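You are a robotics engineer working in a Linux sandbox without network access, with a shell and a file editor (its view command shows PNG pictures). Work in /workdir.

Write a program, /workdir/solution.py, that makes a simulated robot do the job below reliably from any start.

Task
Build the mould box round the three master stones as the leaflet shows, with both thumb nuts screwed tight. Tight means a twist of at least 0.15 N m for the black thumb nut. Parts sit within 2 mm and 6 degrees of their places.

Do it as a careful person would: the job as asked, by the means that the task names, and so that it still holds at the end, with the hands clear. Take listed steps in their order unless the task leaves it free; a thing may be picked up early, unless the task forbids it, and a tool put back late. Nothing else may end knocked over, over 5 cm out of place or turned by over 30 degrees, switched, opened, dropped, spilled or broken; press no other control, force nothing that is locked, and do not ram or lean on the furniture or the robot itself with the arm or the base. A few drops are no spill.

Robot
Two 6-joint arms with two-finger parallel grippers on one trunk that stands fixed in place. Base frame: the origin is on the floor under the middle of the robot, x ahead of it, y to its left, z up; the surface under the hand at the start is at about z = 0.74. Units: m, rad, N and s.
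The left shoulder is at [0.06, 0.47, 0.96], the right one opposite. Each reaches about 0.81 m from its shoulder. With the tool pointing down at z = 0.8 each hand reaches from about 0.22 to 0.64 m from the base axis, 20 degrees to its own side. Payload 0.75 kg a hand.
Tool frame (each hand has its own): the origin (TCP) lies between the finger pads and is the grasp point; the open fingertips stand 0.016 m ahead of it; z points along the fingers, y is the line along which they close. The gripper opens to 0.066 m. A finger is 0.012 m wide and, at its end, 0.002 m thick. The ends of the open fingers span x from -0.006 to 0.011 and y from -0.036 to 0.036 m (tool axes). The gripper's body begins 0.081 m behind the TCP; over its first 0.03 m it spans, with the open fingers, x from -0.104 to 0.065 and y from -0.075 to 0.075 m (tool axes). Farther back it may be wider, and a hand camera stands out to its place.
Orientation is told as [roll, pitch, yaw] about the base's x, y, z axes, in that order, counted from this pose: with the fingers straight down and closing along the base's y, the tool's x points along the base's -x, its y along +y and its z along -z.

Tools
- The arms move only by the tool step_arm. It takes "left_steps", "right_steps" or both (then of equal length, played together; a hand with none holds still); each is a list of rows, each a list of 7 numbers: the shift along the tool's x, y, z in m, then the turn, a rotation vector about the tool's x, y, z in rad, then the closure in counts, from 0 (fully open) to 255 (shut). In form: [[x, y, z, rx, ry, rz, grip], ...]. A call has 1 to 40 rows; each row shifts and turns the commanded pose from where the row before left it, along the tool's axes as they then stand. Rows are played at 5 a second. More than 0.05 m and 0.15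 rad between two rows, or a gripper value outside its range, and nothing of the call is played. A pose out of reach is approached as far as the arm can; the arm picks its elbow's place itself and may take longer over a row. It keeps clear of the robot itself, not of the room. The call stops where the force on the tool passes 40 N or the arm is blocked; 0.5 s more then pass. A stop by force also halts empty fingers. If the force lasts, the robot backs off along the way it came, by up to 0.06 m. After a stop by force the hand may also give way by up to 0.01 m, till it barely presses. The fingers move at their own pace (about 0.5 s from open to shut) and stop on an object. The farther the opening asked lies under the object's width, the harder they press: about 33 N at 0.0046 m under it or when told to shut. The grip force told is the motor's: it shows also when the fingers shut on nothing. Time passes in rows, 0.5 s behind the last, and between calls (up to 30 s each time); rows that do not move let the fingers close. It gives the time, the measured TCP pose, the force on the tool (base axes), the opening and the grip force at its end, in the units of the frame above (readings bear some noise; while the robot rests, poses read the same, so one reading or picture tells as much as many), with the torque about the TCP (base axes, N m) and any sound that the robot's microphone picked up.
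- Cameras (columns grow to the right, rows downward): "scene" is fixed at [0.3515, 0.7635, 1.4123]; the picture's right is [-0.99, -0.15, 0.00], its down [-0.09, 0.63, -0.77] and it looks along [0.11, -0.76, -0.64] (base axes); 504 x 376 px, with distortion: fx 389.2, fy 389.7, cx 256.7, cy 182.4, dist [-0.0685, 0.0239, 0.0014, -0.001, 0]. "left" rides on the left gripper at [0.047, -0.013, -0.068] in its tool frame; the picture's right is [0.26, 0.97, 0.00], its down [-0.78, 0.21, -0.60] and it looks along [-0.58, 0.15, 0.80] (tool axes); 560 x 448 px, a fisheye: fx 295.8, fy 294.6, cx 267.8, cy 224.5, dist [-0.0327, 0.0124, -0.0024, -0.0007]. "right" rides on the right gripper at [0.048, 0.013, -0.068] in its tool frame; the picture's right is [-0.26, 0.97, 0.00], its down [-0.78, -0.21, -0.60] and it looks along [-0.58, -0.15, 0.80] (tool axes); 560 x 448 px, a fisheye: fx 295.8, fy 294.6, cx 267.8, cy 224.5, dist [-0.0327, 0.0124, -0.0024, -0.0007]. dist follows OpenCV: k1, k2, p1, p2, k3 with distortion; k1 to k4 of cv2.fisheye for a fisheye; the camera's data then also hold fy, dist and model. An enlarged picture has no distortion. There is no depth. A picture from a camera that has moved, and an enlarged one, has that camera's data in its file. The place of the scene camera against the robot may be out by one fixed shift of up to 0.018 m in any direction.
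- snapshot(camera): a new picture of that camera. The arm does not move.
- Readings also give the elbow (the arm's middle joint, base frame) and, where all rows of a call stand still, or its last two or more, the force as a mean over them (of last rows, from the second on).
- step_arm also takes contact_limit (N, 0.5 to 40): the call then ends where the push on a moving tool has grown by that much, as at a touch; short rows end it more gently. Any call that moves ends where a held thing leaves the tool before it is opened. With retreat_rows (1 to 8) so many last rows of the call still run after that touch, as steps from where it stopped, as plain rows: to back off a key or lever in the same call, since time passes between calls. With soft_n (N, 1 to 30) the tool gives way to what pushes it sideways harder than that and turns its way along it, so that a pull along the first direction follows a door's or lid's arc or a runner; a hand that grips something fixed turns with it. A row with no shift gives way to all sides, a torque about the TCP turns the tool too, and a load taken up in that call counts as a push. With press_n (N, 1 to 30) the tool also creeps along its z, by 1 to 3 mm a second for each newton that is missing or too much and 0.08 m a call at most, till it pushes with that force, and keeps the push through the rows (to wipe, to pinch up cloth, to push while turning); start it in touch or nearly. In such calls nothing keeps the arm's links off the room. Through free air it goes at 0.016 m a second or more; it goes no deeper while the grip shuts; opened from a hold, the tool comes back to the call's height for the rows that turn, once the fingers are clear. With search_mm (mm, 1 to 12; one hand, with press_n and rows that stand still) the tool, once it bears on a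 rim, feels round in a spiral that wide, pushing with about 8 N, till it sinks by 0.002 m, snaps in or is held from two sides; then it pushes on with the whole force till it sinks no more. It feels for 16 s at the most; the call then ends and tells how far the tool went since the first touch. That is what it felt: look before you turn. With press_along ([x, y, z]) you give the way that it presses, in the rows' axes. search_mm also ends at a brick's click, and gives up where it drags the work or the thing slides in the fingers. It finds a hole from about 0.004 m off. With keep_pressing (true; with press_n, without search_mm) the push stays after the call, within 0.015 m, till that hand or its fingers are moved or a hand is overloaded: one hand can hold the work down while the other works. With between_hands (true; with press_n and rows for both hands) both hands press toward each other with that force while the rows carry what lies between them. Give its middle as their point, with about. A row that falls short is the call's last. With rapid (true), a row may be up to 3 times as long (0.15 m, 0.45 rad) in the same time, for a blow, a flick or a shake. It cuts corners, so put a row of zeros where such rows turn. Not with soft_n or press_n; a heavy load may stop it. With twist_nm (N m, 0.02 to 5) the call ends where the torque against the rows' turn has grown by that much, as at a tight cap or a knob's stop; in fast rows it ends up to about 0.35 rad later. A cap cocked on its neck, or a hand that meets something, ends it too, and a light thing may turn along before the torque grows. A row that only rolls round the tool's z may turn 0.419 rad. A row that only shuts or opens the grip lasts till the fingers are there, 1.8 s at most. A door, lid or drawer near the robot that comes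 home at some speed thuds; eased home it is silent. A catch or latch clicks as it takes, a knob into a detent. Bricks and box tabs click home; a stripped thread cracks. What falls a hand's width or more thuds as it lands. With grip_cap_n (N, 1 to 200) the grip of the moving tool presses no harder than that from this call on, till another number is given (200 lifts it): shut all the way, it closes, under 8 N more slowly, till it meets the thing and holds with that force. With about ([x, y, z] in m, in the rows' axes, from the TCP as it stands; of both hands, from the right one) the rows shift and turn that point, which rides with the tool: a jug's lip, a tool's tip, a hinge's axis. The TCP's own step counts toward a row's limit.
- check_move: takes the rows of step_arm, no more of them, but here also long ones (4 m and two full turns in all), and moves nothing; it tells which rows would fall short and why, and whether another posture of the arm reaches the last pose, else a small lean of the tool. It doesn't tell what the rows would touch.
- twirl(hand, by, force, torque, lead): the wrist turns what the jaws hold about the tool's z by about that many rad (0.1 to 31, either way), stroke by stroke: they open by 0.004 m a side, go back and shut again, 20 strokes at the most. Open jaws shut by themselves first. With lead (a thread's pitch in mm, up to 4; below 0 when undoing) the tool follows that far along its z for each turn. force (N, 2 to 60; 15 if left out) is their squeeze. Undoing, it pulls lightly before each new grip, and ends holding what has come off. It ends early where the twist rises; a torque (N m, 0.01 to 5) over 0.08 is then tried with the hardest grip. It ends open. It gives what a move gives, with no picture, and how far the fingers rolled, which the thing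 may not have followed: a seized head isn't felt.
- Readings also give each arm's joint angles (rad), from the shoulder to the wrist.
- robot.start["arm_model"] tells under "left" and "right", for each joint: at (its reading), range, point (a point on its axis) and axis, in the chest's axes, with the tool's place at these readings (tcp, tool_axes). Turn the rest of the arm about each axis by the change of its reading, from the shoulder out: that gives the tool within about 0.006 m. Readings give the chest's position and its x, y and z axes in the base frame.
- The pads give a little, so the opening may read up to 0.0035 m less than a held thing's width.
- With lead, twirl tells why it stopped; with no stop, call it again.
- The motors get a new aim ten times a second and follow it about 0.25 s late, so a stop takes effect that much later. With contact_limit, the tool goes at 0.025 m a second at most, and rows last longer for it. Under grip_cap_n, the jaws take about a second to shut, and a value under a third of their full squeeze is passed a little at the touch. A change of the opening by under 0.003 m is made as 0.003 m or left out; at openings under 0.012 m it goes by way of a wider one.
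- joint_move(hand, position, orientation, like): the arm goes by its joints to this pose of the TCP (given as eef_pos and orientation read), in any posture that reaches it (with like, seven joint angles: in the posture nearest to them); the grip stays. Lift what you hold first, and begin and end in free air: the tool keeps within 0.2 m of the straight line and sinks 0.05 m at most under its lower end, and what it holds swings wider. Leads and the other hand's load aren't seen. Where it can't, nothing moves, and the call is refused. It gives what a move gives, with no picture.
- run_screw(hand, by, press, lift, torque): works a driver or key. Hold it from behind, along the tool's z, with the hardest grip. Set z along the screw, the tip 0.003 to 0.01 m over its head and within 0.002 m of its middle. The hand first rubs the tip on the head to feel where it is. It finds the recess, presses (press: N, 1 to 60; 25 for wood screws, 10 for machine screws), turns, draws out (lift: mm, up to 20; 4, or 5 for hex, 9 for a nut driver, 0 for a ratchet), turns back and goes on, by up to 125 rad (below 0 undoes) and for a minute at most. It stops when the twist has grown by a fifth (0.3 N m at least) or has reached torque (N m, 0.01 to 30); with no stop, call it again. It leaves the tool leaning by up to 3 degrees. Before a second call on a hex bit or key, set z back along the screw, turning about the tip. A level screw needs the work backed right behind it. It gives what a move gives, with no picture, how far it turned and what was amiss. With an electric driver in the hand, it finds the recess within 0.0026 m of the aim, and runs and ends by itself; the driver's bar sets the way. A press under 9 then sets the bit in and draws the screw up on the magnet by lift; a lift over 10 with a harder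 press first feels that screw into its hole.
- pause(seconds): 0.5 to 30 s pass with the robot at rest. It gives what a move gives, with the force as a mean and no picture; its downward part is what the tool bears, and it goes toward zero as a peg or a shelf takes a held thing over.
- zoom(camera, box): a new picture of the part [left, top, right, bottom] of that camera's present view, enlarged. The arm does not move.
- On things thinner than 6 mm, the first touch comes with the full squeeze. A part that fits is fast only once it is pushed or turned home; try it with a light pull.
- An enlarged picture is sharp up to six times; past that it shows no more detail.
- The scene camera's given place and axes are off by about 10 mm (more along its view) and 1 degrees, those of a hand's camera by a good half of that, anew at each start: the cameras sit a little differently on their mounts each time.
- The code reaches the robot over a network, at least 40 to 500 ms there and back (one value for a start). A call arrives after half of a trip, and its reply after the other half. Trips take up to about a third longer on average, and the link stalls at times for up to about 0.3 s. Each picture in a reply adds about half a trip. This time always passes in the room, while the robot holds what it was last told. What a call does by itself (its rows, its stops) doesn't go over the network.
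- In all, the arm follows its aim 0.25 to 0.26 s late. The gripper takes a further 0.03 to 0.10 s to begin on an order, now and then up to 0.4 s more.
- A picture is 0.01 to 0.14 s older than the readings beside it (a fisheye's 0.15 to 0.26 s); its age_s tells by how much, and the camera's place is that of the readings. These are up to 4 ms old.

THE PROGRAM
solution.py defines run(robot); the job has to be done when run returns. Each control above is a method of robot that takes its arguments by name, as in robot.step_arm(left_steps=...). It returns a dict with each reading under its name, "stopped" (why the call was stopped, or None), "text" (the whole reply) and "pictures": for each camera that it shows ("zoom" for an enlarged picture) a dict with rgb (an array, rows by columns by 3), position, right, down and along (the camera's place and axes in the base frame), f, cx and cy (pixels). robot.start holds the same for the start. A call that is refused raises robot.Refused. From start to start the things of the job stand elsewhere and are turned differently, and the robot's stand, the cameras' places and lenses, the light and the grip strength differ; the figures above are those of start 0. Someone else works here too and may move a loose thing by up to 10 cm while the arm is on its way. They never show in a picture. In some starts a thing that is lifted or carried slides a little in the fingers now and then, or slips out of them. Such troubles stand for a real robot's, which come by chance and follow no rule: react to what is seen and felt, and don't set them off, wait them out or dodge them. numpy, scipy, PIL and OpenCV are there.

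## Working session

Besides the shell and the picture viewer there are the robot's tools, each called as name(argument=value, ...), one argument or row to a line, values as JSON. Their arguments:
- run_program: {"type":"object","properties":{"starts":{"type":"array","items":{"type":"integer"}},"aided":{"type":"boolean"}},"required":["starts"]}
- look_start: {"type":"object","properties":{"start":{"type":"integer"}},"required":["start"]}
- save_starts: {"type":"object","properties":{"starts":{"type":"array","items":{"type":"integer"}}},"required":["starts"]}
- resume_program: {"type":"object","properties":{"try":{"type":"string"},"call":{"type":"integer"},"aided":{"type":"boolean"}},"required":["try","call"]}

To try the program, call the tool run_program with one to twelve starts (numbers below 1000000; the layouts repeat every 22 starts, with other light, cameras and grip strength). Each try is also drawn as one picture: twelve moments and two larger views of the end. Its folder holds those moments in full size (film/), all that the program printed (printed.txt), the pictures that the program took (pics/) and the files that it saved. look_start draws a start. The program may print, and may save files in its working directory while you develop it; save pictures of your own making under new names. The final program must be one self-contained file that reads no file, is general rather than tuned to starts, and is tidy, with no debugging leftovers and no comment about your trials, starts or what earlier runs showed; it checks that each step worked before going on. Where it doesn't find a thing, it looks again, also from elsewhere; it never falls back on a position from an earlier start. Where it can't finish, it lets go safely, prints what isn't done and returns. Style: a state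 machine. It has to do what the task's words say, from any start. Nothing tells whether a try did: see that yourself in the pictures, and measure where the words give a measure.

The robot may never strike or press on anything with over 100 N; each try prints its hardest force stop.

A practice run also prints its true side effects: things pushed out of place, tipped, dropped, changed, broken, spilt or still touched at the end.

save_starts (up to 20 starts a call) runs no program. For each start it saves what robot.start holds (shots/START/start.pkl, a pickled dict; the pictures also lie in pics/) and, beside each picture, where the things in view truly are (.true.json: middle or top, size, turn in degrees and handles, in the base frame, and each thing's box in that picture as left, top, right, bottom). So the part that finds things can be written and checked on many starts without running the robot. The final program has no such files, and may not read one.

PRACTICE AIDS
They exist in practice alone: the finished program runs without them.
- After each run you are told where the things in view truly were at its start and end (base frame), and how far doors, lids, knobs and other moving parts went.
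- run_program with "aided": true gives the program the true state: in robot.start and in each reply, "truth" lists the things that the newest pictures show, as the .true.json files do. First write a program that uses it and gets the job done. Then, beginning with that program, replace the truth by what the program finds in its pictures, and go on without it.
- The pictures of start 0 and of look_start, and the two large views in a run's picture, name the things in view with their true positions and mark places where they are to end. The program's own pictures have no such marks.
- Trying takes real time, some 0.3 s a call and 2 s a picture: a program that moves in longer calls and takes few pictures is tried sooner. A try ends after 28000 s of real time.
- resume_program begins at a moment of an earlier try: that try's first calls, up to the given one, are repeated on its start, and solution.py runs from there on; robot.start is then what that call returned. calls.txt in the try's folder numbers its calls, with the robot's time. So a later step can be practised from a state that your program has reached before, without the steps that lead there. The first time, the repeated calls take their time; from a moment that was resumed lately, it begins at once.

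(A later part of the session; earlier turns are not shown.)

```bash
cd /workdir; cat src/g_arm.py src/i_rig.py src/k_bench.py
```

```text
# ---------------------------------------------------------------- moving an arm

ROW_SHIFT, ROW_TURN = 0.045, 0.14


class Arm:
    """One arm: what it last read, where it is told to be, the play of its joints and what it holds."""

    def __init__(self, start, side, link, calibration):
        self.side, self.link, self.calibration = side, link, calibration
        self.sign = 1 if side == "left" else -1
        self.read = read_pose(start, side)
        self.take(start)
        self.aim, self.opening = self.read, FULL_OPENING
        self.nominal_mount = inv(self.read) @ View(start["pictures"][side]).told
        self.extra_sag, self.extra_drag, self.sag_doubt = np.zeros(6), np.zeros(6), np.full(6, 3e-3 ** 2)
        self.part = self.grip = None
        self.parked, self.finger_fits = False, 0

    def take(self, reply):
        self.width = reply[self.side + "_width"]
        self.torque = np.array(reply[self.side + "_ft_torque"])
        self.q = np.array(reply[self.side + "_joint angles"])[USED_JOINTS] * self.link.signs
        self.take_pose(read_pose(reply, self.side))

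    def take_pose(self, read):
        change = between(self.read, read)
        self.calibration.moved(self.side, norm(change[:3]) + 0.1 * norm(change[3:]))
        self.read, fine = read, self.link.inverse(read)
        if np.abs(fine - self.q).max() < 0.03:
            self.q = fine

    @property
    def tool(self):
        return self.calibration.tool(self.side, self.q, self.read)

    def camera(self, x=None):
        calibration = self.calibration
        return calibration.tool(self.side, self.q, self.read, x) @ calibration.mount(self.side, self.nominal_mount, x)

    def joints_for(self, T):
        return self.calibration.joints_for(self.side, T)

    def pose_at(self, q):
        return self.calibration.tool(self.side, q, self.link.forward(q))

    def play(self, q):
        """How far each joint sags from its command, and how far friction holds it back."""
        torque = self.link.weight_torque(q, self.part.kind.mass if self.part else 0)
        sag = np.array([0, 3.5, 4, 0.4, -1.3, 0]) + np.array([0, 2.7, 1, 10, 7, 0]) * torque
        drag = np.array([3, 12, 3.5, 3.7, 4.5, 2.7]) + np.array([0, 1.1, 1.2, 3, 7, 0]) * np.abs(torque)
        return sag * 1e-3 + self.extra_sag, np.maximum(drag * 1e-3 + self.extra_drag, 1e-3)

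    def learn(self, start, goal, way):
        """Corrects sag and friction by where a free move came to rest."""
        miss = np.clip(self.q - goal, -0.012, 0.012)
        self.sag_doubt = np.minimum(self.sag_doubt + 0.6e-3 ** 2 + norm(goal - start) * 3e-3 ** 2, 3e-3 ** 2)
        gain = np.abs(way) * self.sag_doubt / (self.sag_doubt + 3e-3 ** 2)
        self.extra_sag = np.clip(self.extra_sag + gain * miss, -0.015, 0.015)
        self.extra_drag = np.clip(self.extra_drag - 0.15 * way * miss, -0.008, 0.012)
        self.sag_doubt *= 1 - gain

    def command(self, q, way):
        """The pose to ask for, so that joints which move in the given ways come to rest at q."""
        sag, drag = self.play(q)
        return self.link.forward(q - sag + drag * way)

    def rows(self, T):
        """As many rows as it takes to get the commanded pose to T."""
        start, twist, rows = self.aim, between(self.aim, T), []
        count = int(max(norm(twist[:3]) / ROW_SHIFT, norm(twist[3:]) / ROW_TURN)) + 1
        for i in range(count):
            aim = nudged(start, twist * (i + 1) / count)
            step, self.aim = inv(self.aim) @ aim, aim
            rows.append([*step[:3, 3].tolist(), *rotvec(step[:3, :3]).tolist(), 255 * (1 - self.opening / FULL_OPENING)])
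        return rows

    def rows_through(self, path):
        """Rows through the joint readings of a path, with the play taken up beforehand and let out after."""
        ways = np.clip(np.diff(np.vstack([self.q, path]), axis=0) / 0.0007, -1, 1)
        rows = self.rows(self.command(self.q, 0.8 * ways[0]))
        for q, way in zip(path, ways):
            rows += self.rows(self.command(q, way))
        return rows + self.rows(self.aim) + self.rows(self.command(path[-1], 0)), ways[-1]

# ---------------------------------------------------------------- the robot as a whole


class Setback(Exception):
    """A step didn't work out, and the job has to be looked at afresh."""


class Stop(Setback):
    """The robot has ended a move by itself."""


class Rig:
    """Both arms and their cameras."""

    def __init__(self, robot):
        self.robot = robot
        links = {side: Linkage(robot.start, side) for side in SIDES}
        self.calibration = Calibration(links)
        self.arms = [Arm(robot.start, side, links[side], self.calibration) for side in SIDES]

    def other(self, arm):
        return self.arms[arm is self.arms[0]]

    def take(self, reply):
        for arm in self.arms:
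            arm.take(reply)
        return reply

    def play(self, arm, rows, **options):
        for first in range(0, len(rows), 40):
            reply = self.take(self.robot.step_arm(**{arm.side + "_steps": rows[first:first + 40]}, **options))
            if reply["stopped"]:
                log("STOPPED", reply["stopped"][:70])  #D
                self.sync(arm)
                raise Stop(f"the {arm.side} arm was stopped")

    def follow(self, arm, path, free=True, **options):
        """Moves through joint readings; a free move also teaches the play of the joints."""
        if np.isnan(path).any():
            raise Setback(f"the {arm.side} arm can't reach there")
        start = arm.q
        rows, way = arm.rows_through(path)
        self.play(arm, rows, **options)
        if free:
            arm.learn(start, path[-1], way)

    def line(self, arm, *goals, free=True, pace=12 * MM):
        """Moves the tool in straight lines through poses."""
        tools, start = [], arm.tool
        for goal in goals:
            twist = between(start, goal)
            count = int(max(norm(twist[:3]) / pace, norm(twist[3:]) / 0.08)) + 1
            tools += [nudged(start, twist * (i + 1) / count) for i in range(count)]
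            start = goal
        self.follow(arm, arm.joints_for(np.array(tools)), free)

    def set_fingers(self, arm, opening, **options):
        arm.opening = float(opening)
        self.play(arm, arm.rows(arm.aim) + arm.rows(arm.aim), **options)

    def sync(self, arm):
        """Makes the commanded pose known by a move by joints to where the arm stands."""
        T = arm.command(arm.q, 0)
        angles = Rotation.from_matrix(T[:3, :3] @ TOOL_DOWN).as_euler("xyz")
        try:
            self.take(self.robot.joint_move(hand=arm.side, position=T[:3, 3].tolist(), orientation=angles.tolist()))
            arm.aim = T
        except self.robot.Refused as refusal:
            log("SYNC REFUSED", refusal)  #D
            if norm(between(arm.aim, T)[:3]) > 15 * MM:
                arm.aim = T

    def picture(self, arm, box=None):
        """The view of a hand's camera, or an enlarged part of it."""
        if box is None:
            view = View(self.robot.snapshot(camera=arm.side)["pictures"][arm.side])
        else:
            view = View(self.robot.zoom(camera=arm.side, box=[int(b) for b in box])["pictures"]["zoom"])
        arm.take_pose(view.told @ inv(arm.nominal_mount))
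        view.cam = arm.camera()
        return view

    def correct(self, arm, view, things, hiders, seen_at, slack, least):
        """Corrects the calibration by where things show; seen_at(state) is where their frame would seem to be."""
        calibration, eye = self.calibration, view.cam[:3, 3]
        frame = seen_at(calibration.x)
        anchor = shifted(frame, eye - frame[:3, 3])
        offset = inv(frame) @ anchor
        cov = calibration.doubt(lambda x: between(anchor, seen_at(x) @ offset), arm.side)
        fit = fit_edges(view, things, [], hiders, eye, cov * 1.5 + slack, spacing=4.0)
        fit.taken = fit.count >= 40 and fit.score > least
        if fit.taken:
            found = nudged(anchor, fit.twist)
            info = np.linalg.inv(np.linalg.inv(fit.info + np.eye(6)) + slack)
            calibration.update(lambda x: between(found, seen_at(x) @ offset), arm.side, info)
        view.cam = arm.camera()
        return fit

    def locate(self, arm, view, things, hiders):
        """Corrects the calibration by a picture of things that are one with the base."""
        view.cam = expected = arm.camera()
        return self.correct(arm, view, things, hiders, lambda x: expected @ inv(arm.camera(x)) @ self.calibration.base(x),
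                            spread(0.1, 0.03), 0.35)

    def align_fingers(self, arm, view):
        """Corrects the camera's mount by where the fingers show."""
        view.cam = expected = arm.camera()
        fit = self.correct(arm, view, fingers(arm.tool, arm.width), [],
                           lambda x: expected @ inv(self.calibration.mount(arm.side, arm.nominal_mount, x)), spread(0.6, 0.25), 0.5)
        arm.finger_fits += fit.taken
        log("fingers", arm.side, fit)  #D

# ---------------------------------------------------------------- what is known of the bench


class Seat:
    """Where a part belongs on the base, and the heights over that place at which it meets a rim."""

    def __init__(self, kind, name, place, rims, yaw=0.0):
        self.kind, self.name, self.rims = kind, name, np.array(rims) * MM
        self.local = pose(place, about_z(yaw))


def all_seats():
    """The seats, step by step in the leaflet's order."""
    ends = ("left", "right")
    return [[Seat(kind, kind.name, [0, y, 4 * MM], [5]) for kind, (_, _, y) in zip(STONES, RECESSES.values())],
            [Seat(CONE, f"cone of the {name} stone", [0, y, 18.7 * MM], [13.3]) for name, (_, _, y) in RECESSES.items()],
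            [Seat(LONG, f"{name} long wall", [x, 0, 20 * MM], [5], np.pi / 2)
             for name, x in (("far", GROOVE_X), ("near", -GROOVE_X))],
            [Seat(CROSS, f"cross wall {i + 1}", [0, y, 22.5 * MM], [45, 22.5]) for i, y in enumerate(NOTCHES[::-1])],
            [Seat(NUT, f"{name} thumb nut", [0, y, 59 * MM], [6]) for name, y in zip(ends, (STUD_Y, -STUD_Y))]]


class Part:
    """A part of the kit: its pose, unless it is lost or held, and the seat that it is in."""

    def __init__(self, kind):
        self.kind, self.shape = kind, kind.shape
        self.T = self.seat = self.local = None
        self.sureness, self.tries, self.tight = 0.0, 0, False


def alike(kind, T, reference):
    """Of the poses in which a part looks as it does at T, the one nearest to the reference."""
    if kind is NUT and T[:3, 2] @ reference[:3, 2] < 0:
        T = T @ pose(rotation=about_x(np.pi))
    M = T[:3, :3].T @ reference[:3, :3]
    angle = np.arctan2(M[1, 0] - M[0, 1], M[0, 0] + M[1, 1])
    return T @ pose(rotation=about_z(angle if kind.round else np.pi * np.round(angle / np.pi)))


def misfit(kind, T, goal):
    """How far the foot of a part at T is to the side of where it belongs, and the least and most that it is above."""
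    a, b, h = kind.half
    foot = np.array([[0, 0, -h]]) if kind is CONE else ring(a, b, -h, 8)
    off = apply(T, foot) - apply(alike(kind, goal, T), foot)
    return float(np.hypot(*off[:, :2].T).max()), float(off[:, 2].min()), float(off[:, 2].max())


def refine(views, thing, hiders, pivot, cov):
    """Fits one thing's pose to pictures in turn; gives the pose and the share of its edges that showed."""
    T, scores = thing.T, []
    for view in views:
        fit = fit_edges(view, [Thing(thing.shape, T)], [], hiders, pivot, cov, spacing=3.0)
        keep(view, fit)  #D
        if fit.count >= 20:
            scores.append(fit.score)
        if fit.count >= 20 and fit.score > 0.25:
            T = nudged(pose(pivot), fit.twist) @ pose(-pivot) @ T
            pivot = pivot + fit.twist[:3]
            cov = np.linalg.inv(np.linalg.inv(cov) + fit.info / 4)
    return T, float(np.mean(scores)) if scores else 0.0


# Points over the work area, in the board's frame, by which the search keeps track of what it has seen.
CELLS = np.array(list(product(np.arange(-0.19, 0.16, 0.038), np.arange(-0.54, 0.55, 0.04), [2 * MM])))


class Bench:
    """The base, the board and the parts, as the cameras have shown them."""

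    def __init__(self, rig):
        self.rig, self.board = rig, None
        self.steps = all_seats()
        self.parts = [Part(seat.kind) for step in self.steps for seat in step]
        self.unseen, self.focus = np.ones(len(CELLS), bool), None

    @property
    def base(self):
        return self.rig.calibration.base()

    def of_kind(self, kind):
        return [part for part in self.parts if part.kind is kind]

    def occupant(self, seat):
        return next((part for part in self.parts if part.seat is seat), None)

    def is_free(self, seat, comer):
        """Whether a seat is empty, with no loose part but the comer lying in the way."""
        loose = [part for part in self.parts if part.T is not None and not part.seat and part is not comer]
        return not self.occupant(seat) and gaps(load_balls(seat.kind, self.seat_pose(seat)), loose).min() > 0

    def open_step(self):
        """The seats of the first step that isn't done."""
        return next((step for step in self.steps if not all(map(self.occupant, step))), [])

    def take_as_seated(self, part):
        """Counts a part as seated if it was seen in a free seat of the open step; tells whether it was."""
        for seat in self.open_step():
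            if seat.kind is part.kind and not self.occupant(seat) and tilt_of(alike(part.kind, part.T, self.base)) < 15 * DEG:
                aside, low, high = misfit(part.kind, part.T, self.seat_pose(seat))
                if aside < 30 * MM:  #D
                    log("VERIFY", seat.name, np.array([aside, low, high]) * 1e3, tilt_of(part.T) / DEG)  #D
                if aside < 2.5 * MM and high < 2.5 * MM:
                    part.seat, part.local, part.tries = seat, inv(self.base) @ part.T, 0
                    return True
        return False

    def missing(self):
        return [part for part in self.parts if part.T is None and all(arm.part is not part for arm in self.rig.arms)]

    def lose(self, part, near):
        """Notes that a part isn't where it was, so that the search starts afresh round that place."""
        part.T = part.seat = None
        self.unseen[:], self.focus = True, apply(inv(self.board), near)

    def next_cell(self):
        """The likeliest place for a missing part that hasn't been looked at."""
        cost = 3 * np.linalg.norm(CELLS[:, :2] - np.clip(CELLS[:, :2], BOARD_LOW, BOARD_HIGH), axis=1)
        if self.focus is not None:
            cost += np.linalg.norm(CELLS - self.focus, axis=1)
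        else:
            cost -= 0.01 * (self.unseen & (np.linalg.norm(CELLS[:, None] - CELLS, axis=2) < 0.08)).sum(1)
        index = np.where(self.unseen, cost, np.inf).argmin()
        self.unseen[index] = False
        return apply(self.board, CELLS[index])

    def lay_out(self):
        """Takes the board to lie square under the base, with the walls in their racks."""
        self.board = self.base
        for kind, racks in ((LONG, LONG_RACKS), (CROSS, CROSS_RACKS)):
            for part, place in zip(self.of_kind(kind), racks):
                part.T = self.board @ pose([*place, kind.half[2] - BASE_HEIGHT])

    def slabs(self):
        return [Thing(BOARD_SHAPE, self.board), Thing(BASE_SHAPE, self.base)]

    def things(self, without=()):
        """Everything on the table whose place is known."""
        if self.board is None:
            return []
        for part in self.parts:
            if part.seat:
                part.T = self.base @ part.local
        room = [Thing(thing.shape, self.board @ thing.T) for thing in ROOM] + [TRUNK]
        return self.slabs() + room + [part for part in self.parts if part.T is not None and part not in without]

    def hand_things(self):
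        """The fingers of both hands, and what they hold."""
        held = [Thing(arm.part.shape, arm.tool @ arm.grip) for arm in self.rig.arms if arm.part]
        return held + [finger for arm in self.rig.arms for finger in fingers(arm.tool, arm.width)]

    def seat_pose(self, seat):
        """Where a seat truly is, going by the parts that form it."""
        local = seat.local.copy()
        seated = [part for part in self.parts if part.seat]
        if seat.kind is CONE:
            for stone in seated:
                if stone.kind in STONES and abs(stone.local[1, 3] - local[1, 3]) < 0.02:
                    local[:2, 3] = stone.local[:2, 3]
        walls = [part.local for part in seated if part.kind is LONG]
        if seat.kind is CROSS and walls:
            local[:2, 3] += np.clip(np.mean([apply(wall, [0, 0, 0.015])[:2] for wall in walls], 0), -MM, MM)
        return self.base @ local

    def locate(self, arm, view, whole_kit=False):
        """Corrects the calibration by the base and what sits in it; tells whether the base showed."""
        things = self.things()
        anchors = things[1:2] + [part for part in self.parts if part.seat and part.kind is not NUT]
        if whole_kit:
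            anchors += things[:1] + [part for part in self.parts if part.kind in WALLS]
        fit = self.rig.locate(arm, view, anchors, [t for t in things if t not in anchors] + self.hand_things())
        log("locate", fit, self.rig.calibration.x[:3] * 1e3)  #D
        keep(view, fit)  #D
        if whole_kit:
            self.lay_out()
        return fit.taken

    def colours(self, arm, view, without):
        other = self.rig.other(arm)
        scene = self.things(without) + self.hand_things()
        return Colours(view, scene, self.board, limb_balls(other.link, other.q, other.width)), scene

    def scan(self, arm, view, kinds):
        """Brings the loose parts of these kinds up to date with a picture; gives those that it showed."""
        held = [each.part for each in self.rig.arms]
        loose = [part for part in self.parts if part.kind in kinds and not part.seat and part not in held
                 and (part.T is None or part.kind not in WALLS)]
        colours, scene = self.colours(arm, view, loose)
        for part in loose:
            if part.T is not None:
                _, mean, share = colours.backing(part.kind, part.T)
                if share > 0.6 and mean < -0.3:
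                    self.lose(part, part.T[:3, 3])
        if kinds == KINDS:
            self.unseen &= ~colours.in_plain_view(apply(self.board, CELLS))
        shown = []
        for kind, T, sureness in find_parts(colours, {part.kind for part in loose}, scene, self.slabs()) if loose else ():
            log("found", kind.name, T, sureness)  #D
            rivals = [part for part in loose if part.T is not None and part not in shown
                      and part.kind.material == kind.material and norm(part.T[:3, 3] - T[:3, 3]) < 0.02]
            if any(part.sureness > sureness and part.kind is not kind for part in rivals):
                continue
            free = [part for part in loose if part.kind is kind and part not in shown]
            part = min(free, key=lambda p: (p not in rivals, p.T is not None, p.sureness), default=None)
            if part is None or part.T is not None and part.sureness > sureness * (1.3 if part in rivals else 1):
                continue
            for rival in rivals:
                rival.T = None
            part.T, part.sureness = T, sureness
            shown.append(part)
        return shown
```

```bash
cd /workdir; cat src/l_plan.py; cat src/e_parts.py | sed -n 1,182p
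```

```text
# ---------------------------------------------------------------- planning

SURE_GAP, LEAST_GAP = 8 * MM, 2 * MM
LEG_COST, SEAT_COST, NO_WAY = 2.0, 1.5, 1e3


def natural(arm, position, lean=0.0, turn=0.0):
    """A tool pose that leans away from the shoulder, or in a direction turned from that."""
    return pose(position, about_z(heading(np.asarray(position) - arm.link.shoulder) + turn) @ about_y(-lean) @ TOOL_DOWN)


def raised(tools, height):
    """Tool poses lifted as nearly upward as the open fingers allow."""
    closing = tools[..., :3, 1]
    lifted = tools.copy()
    lifted[..., :3, 3] += height * unit(Z - closing * closing[..., 2:])
    return lifted


def hold_costs(arm, kind, T, holds, things):
    """What it costs an arm to take or set down a part at T, for each hold and each turn that leaves it alike."""
    tools = (T @ kind.turns)[None] @ holds[:, None]
    cost = ramp(np.abs(tools[..., 2, 1]), 0, 0.65) + ramp(-tools[..., 2, 2], 0.75, 0.35)
    for height, weight in ((0, 1), (0.05, 0.2)):
        cost = cost + weight * arm.link.strain(arm.joints_for(raised(tools, height)))
    open_ = np.isfinite(cost)
    balls = hand_balls(kind.opening)
    gap = np.min([gaps(carry(raised(tools[open_], height), balls), things) for height in (0, 0.01, 0.022, 0.04)], 0)
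    gap[:, balls[:, 2] > 10 * MM] += 3 * MM
    cost[open_] += 2 * ramp(gap.min(1), SURE_GAP, LEAST_GAP)
    own = gaps(carry(shifted(holds, Z), BODY_BALLS), [Thing(kind.shape, pose(Z))]).min(1)
    return cost + ramp(own, SURE_GAP, LEAST_GAP)[:, None]


class Station:
    """A pose at which a part can rest among some things, with what each hold of each arm costs there."""

    def __init__(self, bench, kind, T, things, seat=None):
        self.T, self.seat = T, seat
        self.tables = np.array([hold_costs(arm, kind, T, kind.holds, things) for arm in bench.rig.arms])
        self.costs = self.tables.min(2)


def station_of(bench, part):
    return Station(bench, part.kind, part.T, bench.things([part]), part.seat)


def seat_station(bench, seat):
    """A seat as a station; a hold that is askew won't do there."""
    station = Station(bench, seat.kind, bench.seat_pose(seat), bench.things([bench.occupant(seat)]), seat)
    station.costs[:, np.abs(seat.kind.holds[:, 2, 1]) > 0.01] = np.inf
    return station


def free_spots(bench, kind):
    """Stations at which a part can be laid on the board between the base and the robot."""
    if kind in WALLS:
        return []
    if kind is CONE:
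        turns = [about_z(angle * DEG) @ about_y(79 * DEG) for angle in range(0, 360, 45)]
    else:
        turns = [about_z(angle * DEG) for angle in ((0,) if kind.round else (0, 30, 60, 90, 120, 150))]
    things, spots = bench.things(), []
    for y, R in product((0, 0.04, 0.08, 0.12, 0.16, 0.31, 0.36, -0.04, -0.08, -0.12, -0.16, -0.22, -0.3), turns):
        T = resting_poses(kind, bench.board[:3, :3] @ R, apply(bench.board, [-0.132, y, 0])[:2], bench.slabs()[:1])[0]
        if gaps(carry(shifted(T, 12 * MM * Z), load_balls(kind, pose())), things).min() > 6 * MM:
            spots.append(Station(bench, kind, T, things))
    return spots


class Leg:
    """One carry: the arm, the part, the tool's pose on the part, the part's pose as taken, and where it goes."""

    def __init__(self, arm, part, hold, start, source, station, cost):
        self.arm, self.part, self.hold, self.start = arm, part, hold, start
        self.source, self.station, self.cost = source, station, cost
        self.goal, self.setbacks = None, 0


def first_leg(bench, part, start, goal, stops, hold_cost):
    """The first carry of the cheapest chain from one station to another, with the cost of the whole chain."""
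    stations = [start, goal] + [stop for stop in stops if stop.seat is None or stop.seat is not goal.seat]
    costs = np.array([station.costs for station in stations])
    legs = costs[:, None] + costs[None] + hold_cost
    links = legs.min((2, 3)) + LEG_COST + SEAT_COST * np.array([station.seat is not None for station in stations])
    rest = np.where(np.arange(len(stations)) == 1, 0, np.inf)
    for _ in range(3):
        rest = np.minimum(rest, (links + rest).min(1))
    total = links[0] + rest
    stop = 1 + total[1:].argmin()
    arm, hold = np.unravel_index(legs[0, stop].argmin(), legs.shape[2:])
    taken = start.T @ part.kind.turns[start.tables[arm, hold].argmin()]
    return Leg(bench.rig.arms[arm], part, part.kind.holds[hold], taken, start, stations[stop], min(total[stop], NO_WAY))


def next_leg(bench, seats, random):
    """Shares the parts out among the seats of a step and gives the carry to do now, the hardest first."""
    due = []
    for kind in dict.fromkeys(seat.kind for seat in seats if not bench.occupant(seat)):
        own = [seat for seat in seats if seat.kind is kind and not (kind is NUT and bench.occupant(seat))]
        parts = [part for part in bench.of_kind(kind) if part.T is not None and not (kind is NUT and part.seat)]
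        goals = [seat_station(bench, seat) for seat in own]
        spots, legs, costs = None, {}, np.zeros((len(parts), len(own)))
        for i, part in enumerate(parts):
            start = station_of(bench, part)
            bias = kind.hold_costs + random.random((2, len(kind.holds))) * min(0.7 * part.tries, 3)
            for j, goal in enumerate(goals):
                if part.seat is not goal.seat:
                    legs[i, j] = first_leg(bench, part, start, goal, [], bias)
                    if legs[i, j].cost > 7:
                        spots = free_spots(bench, kind) if spots is None else spots
                        stops = [stop for stop in goals if kind is not NUT and bench.is_free(stop.seat, part)]
                        legs[i, j] = first_leg(bench, part, start, goal, spots + stops, bias)
                    if not bench.occupant(goal.seat) and not bench.is_free(goal.seat, part):
                        legs[i, j].cost = NO_WAY
                    costs[i, j] = legs[i, j].cost
        log("costs", kind.name, costs)  #D
        due += [legs[i, j] for i, j in zip(*linear_sum_assignment(costs)) if not bench.occupant(own[j])]
    return max(due, key=lambda leg: leg.cost * (leg.cost < NO_WAY), default=None)


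def clearing_leg(bench):
    """A carry that takes a nut from where the walls, once in place, would keep the hands off it; or None."""
    walls = [part for part in bench.parts if part.kind in WALLS]
    built = [Thing(seat.kind.shape, bench.seat_pose(seat)) for step in bench.steps for seat in step if seat.kind in WALLS]
    for nut in bench.of_kind(NUT):
        def cost_then(T):
            return (Station(bench, NUT, T, bench.things([nut, *walls]) + built).costs + NUT.hold_costs).min()

        if nut.T is not None and not nut.seat and cost_then(nut.T) > 4:
            start = station_of(bench, nut)
            legs = [first_leg(bench, nut, start, spot, [], NUT.hold_costs + cost_then(spot.T)) for spot in free_spots(bench, NUT)]
            leg = min(legs, key=lambda leg: leg.cost, default=None)
            if leg and leg.cost < min(cost_then(nut.T) + LEG_COST, NO_WAY):
                return leg
    return None


class Stroke:
    """A clockwise turn of a nut: the arm, and the tool's poses in the frame of the nut's seat."""

    def __init__(self, arm, nut, first, sweep):
        self.arm, self.nut, self.sweep = arm, nut, sweep
        self.tools = np.array([pose(-3 * MM * Z, R) @ first for R in about_z(np.linspace(0, -sweep, int(sweep / (7 * DEG)) + 2))])
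        self.count = self.firm = 0


def best_stroke(bench, nut):
    """The longest stroke on a nut that comes easily to either arm."""
    T = shifted(bench.seat_pose(nut.seat), -3 * MM * Z)
    tables, best = Station(bench, NUT, T, bench.things([nut])).tables, (-np.inf, None)
    for arm, table in zip(bench.rig.arms, tables):
        for hold, costs in zip(NUT.holds, table):
            q = arm.joints_for(T @ NUT.turns @ hold)
            for first in np.flatnonzero(np.isfinite(costs)):
                turns = (first - np.arange(19)) % len(costs)
                smooth = np.isfinite(costs[turns[1:]]) & (np.abs(np.diff(q[turns], axis=0)).max(1) < 0.4)
                for count in range(3, 1 + np.r_[smooth, False].argmin()):
                    met = costs[turns[:count + 1]]
                    merit = np.log(count) - 0.3 * met.mean() - 0.1 * met.max() - abs(hold[0, 2])
                    if merit > best[0]:
                        best = merit, (arm, nut, NUT.turns[first] @ hold, 10 * count * DEG)
    if best[1] is None:
        raise Setback("no hand has room to turn the nut")
    return Stroke(*best[1])


def eased(start, goal):
    """Joint readings along a straight way that begins and ends slowly."""
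    count = int(np.abs((goal - start) / [0.07, 0.07, 0.09, 0.13, 0.13, 0.13]).max() * 1.4) + 1
    share = np.arange(1, count + 1) / count
    return start + (goal - start) * (share - 0.45 * np.sin(2 * np.pi * share) / (2 * np.pi))[:, None]


def free_path(arm, goal, things, other):
    """Joint readings from here to the goal that clear everything, with the shoulder raised as far as it takes."""
    balls = hand_balls(max(arm.width, arm.opening))
    if arm.part:
        balls = np.vstack([balls, load_balls(arm.part.kind, arm.grip)])
    limbs = limb_balls(other.link, other.q, other.width)
    if other.part:
        limbs = np.vstack([limbs, carry(other.tool, load_balls(other.part.kind, other.grip))])

    def clearance(path):
        tools = np.array([arm.pose_at(q) for q in path])
        near = [ball_gap(limb_balls(arm.link, q, arm.width), limbs) - 0.01 for q in path[::3]]
        return min(gaps(carry(tools, balls), things).min(), *near)

    due = min(0.016, clearance([arm.q]) - MM, clearance([goal]) - MM)
    best = -np.inf, None
    for before, after in ((0, 0), (0.07, 0.07), (0.14, 0.14), (0.22, 0.22), (0.35, 0.15), (0.15, 0.35), (0.4, 0.4)):
        corners = [arm.q, arm.q - before * np.eye(6)[1], goal - after * np.eye(6)[1], goal]
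        path = np.vstack([eased(a, b) for a, b in zip(corners, corners[1:]) if a is arm.q or norm(a - b)])
        gap = clearance(np.vstack([path, (path[1:] + path[:-1]) / 2]))
        if gap >= due:
            return path
        best = max(best, (gap, path), key=lambda each: each[0])
    return best[1] if best[0] > min(due, 3 * MM) else None


SIGHT_LINE = about_y(-12 * DEG) @ Z
WISHES = np.array(list(product(np.arange(-25, 51, 12.5), np.arange(-80, 81, 20)))) * DEG


def vantages(arm, point, distance, things):
    """Tool poses, one for each lean and turn, whose camera has a point in view; and what they cost."""
    offset = arm.nominal_mount[:3, 3] + SIGHT_LINE * distance
    tools = np.array([natural(arm, point, *wish) @ pose(-offset) for wish in WISHES])
    room = gaps(carry(tools, hand_balls(FULL_OPENING)), things).min(1)
    return tools, arm.link.strain(arm.joints_for(tools)) + ramp(room, 0.019, 0.012)


def vantage(arm, point, distance, things, lean=0.0, turn=0.0):
    """A tool pose whose camera has a clear view of a point, leaning and turned about as wished; or None."""
    tools, cost = vantages(arm, point, distance, things)
    cost += (((WISHES - [lean, turn]) / [0.3, 0.6]) ** 2).sum(1)
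    return tools[cost.argmin()] if np.isfinite(cost.min()) else None


def side_view(arm, kind, T, things, limbs):
    """A tool pose whose camera sees the face of a wall at T, with the other arm's limbs out of the way; or None."""
    tools, cost = map(np.concatenate, zip(*(vantages(arm, T[:3, 3], distance, things) for distance in (0.25, 0.32))))
    corners = apply(T, box_corners(-kind.half, kind.half))
    for i in np.flatnonzero(np.isfinite(cost)):
        eye = apply(tools[i], arm.nominal_mount[:3, 3])
        hidden = [ball_gap(np.c_[np.linspace(corner, eye, 20), np.zeros(20)], limbs) < 0 for corner in corners]
        cost[i] += 6 * (1 - abs(unit(T[:3, 3] - eye) @ T[:3, 1])) + 5 * norm(T[:3, 3] - eye) + 3 * np.mean(hidden)
        cost[i] += ramp(ball_gap(limb_balls(arm.link, arm.joints_for(tools[i]), FULL_OPENING), limbs), 0.07, 0.04)
    return tools[cost.argmin()] if np.isfinite(cost.min()) else None

# ---------------------------------------------------------------- the kit

BASE_TOP, BASE_HEIGHT, BOARD_HEIGHT = 0.764, 15 * MM, 9 * MM
BASE_HALF = np.array([80, 160]) * MM
BOARD_LOW, BOARD_HIGH = np.array([-170.2, -400]) * MM, np.array([129.8, 400]) * MM
GROOVE_X, GROOVE_DEPTH = 56.2 * MM, 5 * MM
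RECESSES = {"oval": (42.5 * MM, 27.4 * MM, 82.2 * MM), "round": (28 * MM, 28 * MM, 0.0),
            "small": (33.2 * MM, 22.3 * MM, -82 * MM)}
RECESS_DEPTH = 5 * MM
STUD_Y, STUD_TOP, NUT_TRAVEL = 134.5 * MM, 57 * MM, 6 * MM
NOTCHES = np.array([-123.2, -41.05, 41.05, 123.2]) * MM
RACK_HEIGHT = 11.4 * MM
LONG_RACKS = [(-20.3 * MM, y * MM) for y in (205.3, 250.4)]
CROSS_RACKS = [(40.2 * MM, y * MM) for y in (-205.5, -252.8, -300.2, -347.5)]


def base_shape():
    shape = Shape()
    shape.block(np.r_[-BASE_HALF, -BASE_HEIGHT], np.r_[BASE_HALF, 0], SLATE)
    for sign in (1, -1):
        x0, x1, y = sign * GROOVE_X - 3.55 * MM, sign * GROOVE_X + 3.55 * MM, 140.6 * MM
        shape.line([[x0, -y, 0], [x1, -y, 0], [x1, y, 0], [x0, y, 0]], closed=True, hollow=1)
        shape.round([(3 * MM, 3 * MM, 0), (3 * MM, 3 * MM, STUD_TOP)], UNKNOWN, (0, sign * STUD_Y), outlined=False)
    for a, b, y in RECESSES.values():
        shape.line(ring(a, b, 0, 96, (0, y)), closed=True, hollow=1)
    return shape


def board_shape():
    shape = Shape()
    shape.block(np.r_[BOARD_LOW, -BASE_HEIGHT - BOARD_HEIGHT], np.r_[BOARD_HIGH, -BASE_HEIGHT], WOOD)
    for racks, apart in ((LONG_RACKS, 85.8 * MM), (CROSS_RACKS, 35.2 * MM)):
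        for x, y in racks:
            for dx in (-apart, apart):
                for dy in (-6.2 * MM, 6.2 * MM):
                    middle = np.array([x + dx, y + dy, 5.7 * MM - BASE_HEIGHT])
                    half = np.array([8, 2.5, 5.7]) * MM
                    shape.box(middle - half, middle + half, WOOD)
    shape.block(np.array([-5.5, 321, -15]) * MM, np.array([104.5, 349, 4]) * MM, WOOD)
    return shape


def wall_shape(notches, width, depth, material, up, half):
    """A wall about its middle, its length along x, with notches in its top (up 1) or bottom (up -1)."""
    shape = Shape()
    x, y, z = half
    profile = [(-x, -z), (x, -z), (x, z)]
    for n in notches[::-1]:
        profile += [(n + width / 2, z), (n + width / 2, z - depth), (n - width / 2, z - depth), (n - width / 2, z)]
    profile.append((-x, z))
    for face in (-y, y):
        shape.line([[a, face, b * up] for a, b in profile], closed=True)
    for a, b in profile:
        shape.line([[a, -y, b * up], [a, y, b * up]])
    shape.box([-x, -y, -z * up], [x, y, (z - depth) * up], material)
    cuts = np.r_[-x, np.add.outer(notches, [-width / 2, width / 2]).ravel(), x]
    for a, b in cuts.reshape(-1, 2):
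        shape.box([a, -y, (z - depth - MM) * up], [b, y, z * up], material)
    return shape


def stone_shape(half):
    shape = Shape()
    a, b, h = half
    shape.round([(a - inset * MM, b - inset * MM, z * MM) for inset, z in
                 ((1, -9), (0, -7.5), (0, 3.7), (0.25, 5.7), (0.8, 7.4), (1.7, 8.6), (2.7, 9))], STONE)
    shape.line(ring(4.75 * MM, 4.75 * MM, h - 0.3 * MM, 32), closed=True, hollow=1)
    return shape


def cone_shape(_):
    shape = Shape()
    for rings in (((3.7, -19), (4.3, -18.3), (4.3, -5)), ((6, -6.3), (9.4, 8.3), (9.4, 18.4), (8.8, 19))):
        shape.round([(r * MM, r * MM, z * MM) for r, z in rings], ORANGE)
    return shape


def nut_shape(_):
    shape = Shape()
    shape.round([(r * MM, r * MM, z * MM) for r, z in ((14.1, -8), (15, -7.1), (15, 7.1), (14.1, 8))], BLACK)
    for z in (-8, 8):
        shape.line(ring(3.35 * MM, 3.35 * MM, z * MM, 24), closed=True, hollow=1)
    return shape


FULL_OPENING, FINGERTIP = 66 * MM, np.array([3.6, 0, 13]) * MM
LEANS = (-35, -25, -12, 0, 10, 20, 30, 38, 45, 50, 55)


def holds(x, z, cost=0.0, leans=LEANS, askew=0):
    """Tool poses, with their costs, that have the fingertips at x and z on a part; askew, one finger comes closer."""
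    place, roll = np.array([x, 3.4 * askew, z]) * MM, about_x(-8 * askew * DEG)
    return [(pose(place, roll @ about_y(-lean * DEG) @ TOOL_DOWN) @ pose(-FINGERTIP), cost + min(((lean - 10) / 45) ** 2, 1.2))
            for lean in leans]


def wall_holds(offsets, z, best):
    return [hold for x in sorted({*offsets, *(-x for x in offsets)}) for hold in holds(x, z, ((x - best) / 40) ** 2)]


class Kind:
    """What parts of one sort share: size, shape, the turns that leave them alike, and the ways to hold them."""

    def __init__(self, name, half, mass, shape, ways, spare=7):
        self.name, self.half, self.mass = name, np.array(half) * MM, mass
        self.shape = shape(self.half)
        self.material = self.shape.solids[0].material
        self.round = half[0] == half[1]
        self.turns = np.array([pose(rotation=about_z(a * DEG)) for a in range(0, 360, 10 if self.round else 180)])
        self.holds, self.hold_costs = map(np.array, zip(*ways))
        self.width = 2 * self.half[1]
        self.opening = min(self.width + 2 * spare * MM, FULL_OPENING)


BASE_SHAPE, BOARD_SHAPE = base_shape(), board_shape()
STONE_HOLDS = holds(0, 4.5) + holds(0, 3, 4, askew=1) + holds(0, 3, 4, askew=-1)
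OVAL = Kind("oval stone", (41.7, 26.7, 9), 0.13, stone_shape, STONE_HOLDS)
ROUND = Kind("round stone", (27.25, 27.25, 9), 0.09, stone_shape, STONE_HOLDS)
SMALL = Kind("small stone", (32.3, 21.4, 9), 0.08, stone_shape, STONE_HOLDS)
CONE = Kind("cone", (9.5, 9.5, 19), 0.01, cone_shape, holds(0, 10, leans=(*LEANS, *range(70, 161, 15), *range(-140, -49, 18))))
NUT = Kind("thumb nut", (15, 15, 8), 0.02, nut_shape, holds(0, 0))
LONG = Kind("long wall", (140, 3, 25), 0.1, partial(wall_shape, NOTCHES, 7 * MM, 22 * MM, WHITE, 1),
            wall_holds((0, 20, 60, 72, 85, 100), 11, 0))
CROSS = Kind("cross wall", (75, 3, 22.5), 0.05, partial(wall_shape, GROOVE_X * np.array([-1, 1]), 7.6 * MM, 23.5 * MM, TEAL, -1),
             wall_holds((0, 12, 24, 32, 40), 9, -20), 6)
STONES, WALLS = (OVAL, ROUND, SMALL), (LONG, CROSS)
KINDS = (*STONES, CONE, *WALLS, NUT)


def attitudes(kind):
    """The ways in which a part of this kind comes to rest on a flat top, each with its odds."""
    def headings(R, step, period, odds):
        return [(about_z(angle * DEG) @ R, odds) for angle in range(0, period, step)]

    if kind is CONE:
        return [(np.eye(3), 1), (about_y(np.pi), 0.8)] + headings(about_y(79 * DEG), 20, 360, 0.92)
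    if kind is NUT:
        return [(np.eye(3), 1)] + headings(about_y(90 * DEG), 30, 180, 0.75)
    if kind in WALLS:
        return headings(about_x(90 * DEG), 6, 360, 1) + headings(np.eye(3), 6, 180, 1)
    return headings(np.eye(3), 180 if kind.round else 18, 180, 1)


def room_shapes():
    """Where the leaflet stands behind the board, and the wall at the table's end."""
    leaflet, wall = Shape(), Shape()
    leaflet.box([0, -0.29, 0], [0.2, 0.32, 0.31], UNKNOWN)
    wall.box([-0.8, -0.8, -0.1], [0.6, -0.63, 0.8], UNKNOWN)
    return [Thing(leaflet, pose([0.165, 0, TABLE_Z - BASE_TOP], about_y(27 * DEG))), Thing(wall, pose())]


def trunk():
    """The part of the robot's body that a hand can meet."""
    shape = Shape()
    shape.box([-0.1, -0.6, 0.5], [0.18, 0.6, 0.842], UNKNOWN)
    return Thing(shape, pose())


ROOM, TRUNK = room_shapes(), trunk()


def finger_shape(sign):
    """One finger in the tool's frame, with the tip of its pad on the plane y = 0."""
    shape, scale = Shape(), np.array([1, sign, 1]) * MM
    tip = np.array([[-1.3, 0, 16], [8.5, 0, 16], [8.5, 2, 16], [-1.3, 2, 16]]) * scale
    waist = np.array([[-15.7, 3.9, -25], [20, 6.2, -25], [16.3, 20.7, -25], [-15.7, 20.7, -25]]) * scale
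    neck = np.array([[x, y, -42] for x in (-23, 20) for y in (5.5, 25.5)]) * scale
    root = np.array([[x, y, z] for z, xs in ((-37, (-22, 19)), (-45, (-26, 27.5)), (-52, (-27, 29.5)), (-60, (-22, 25)),
                                             (-75, (-20, 20))) for x in xs for y in (5.5, 27.5)]) * scale
    shape.solids = [Solid(np.vstack([tip, waist]), FINGER), Solid(np.vstack([waist, neck]), UNKNOWN), Solid(root, UNKNOWN)]
    shape.line(tip, closed=True)
    for ends in zip(tip, waist):
        shape.line(ends)
    return shape


FINGERS = {sign: finger_shape(sign) for sign in (1, -1)}


def fingers(tool, width):
    return [Thing(shape, tool @ pose([0, sign * width / 2, 0])) for sign, shape in FINGERS.items()]
```

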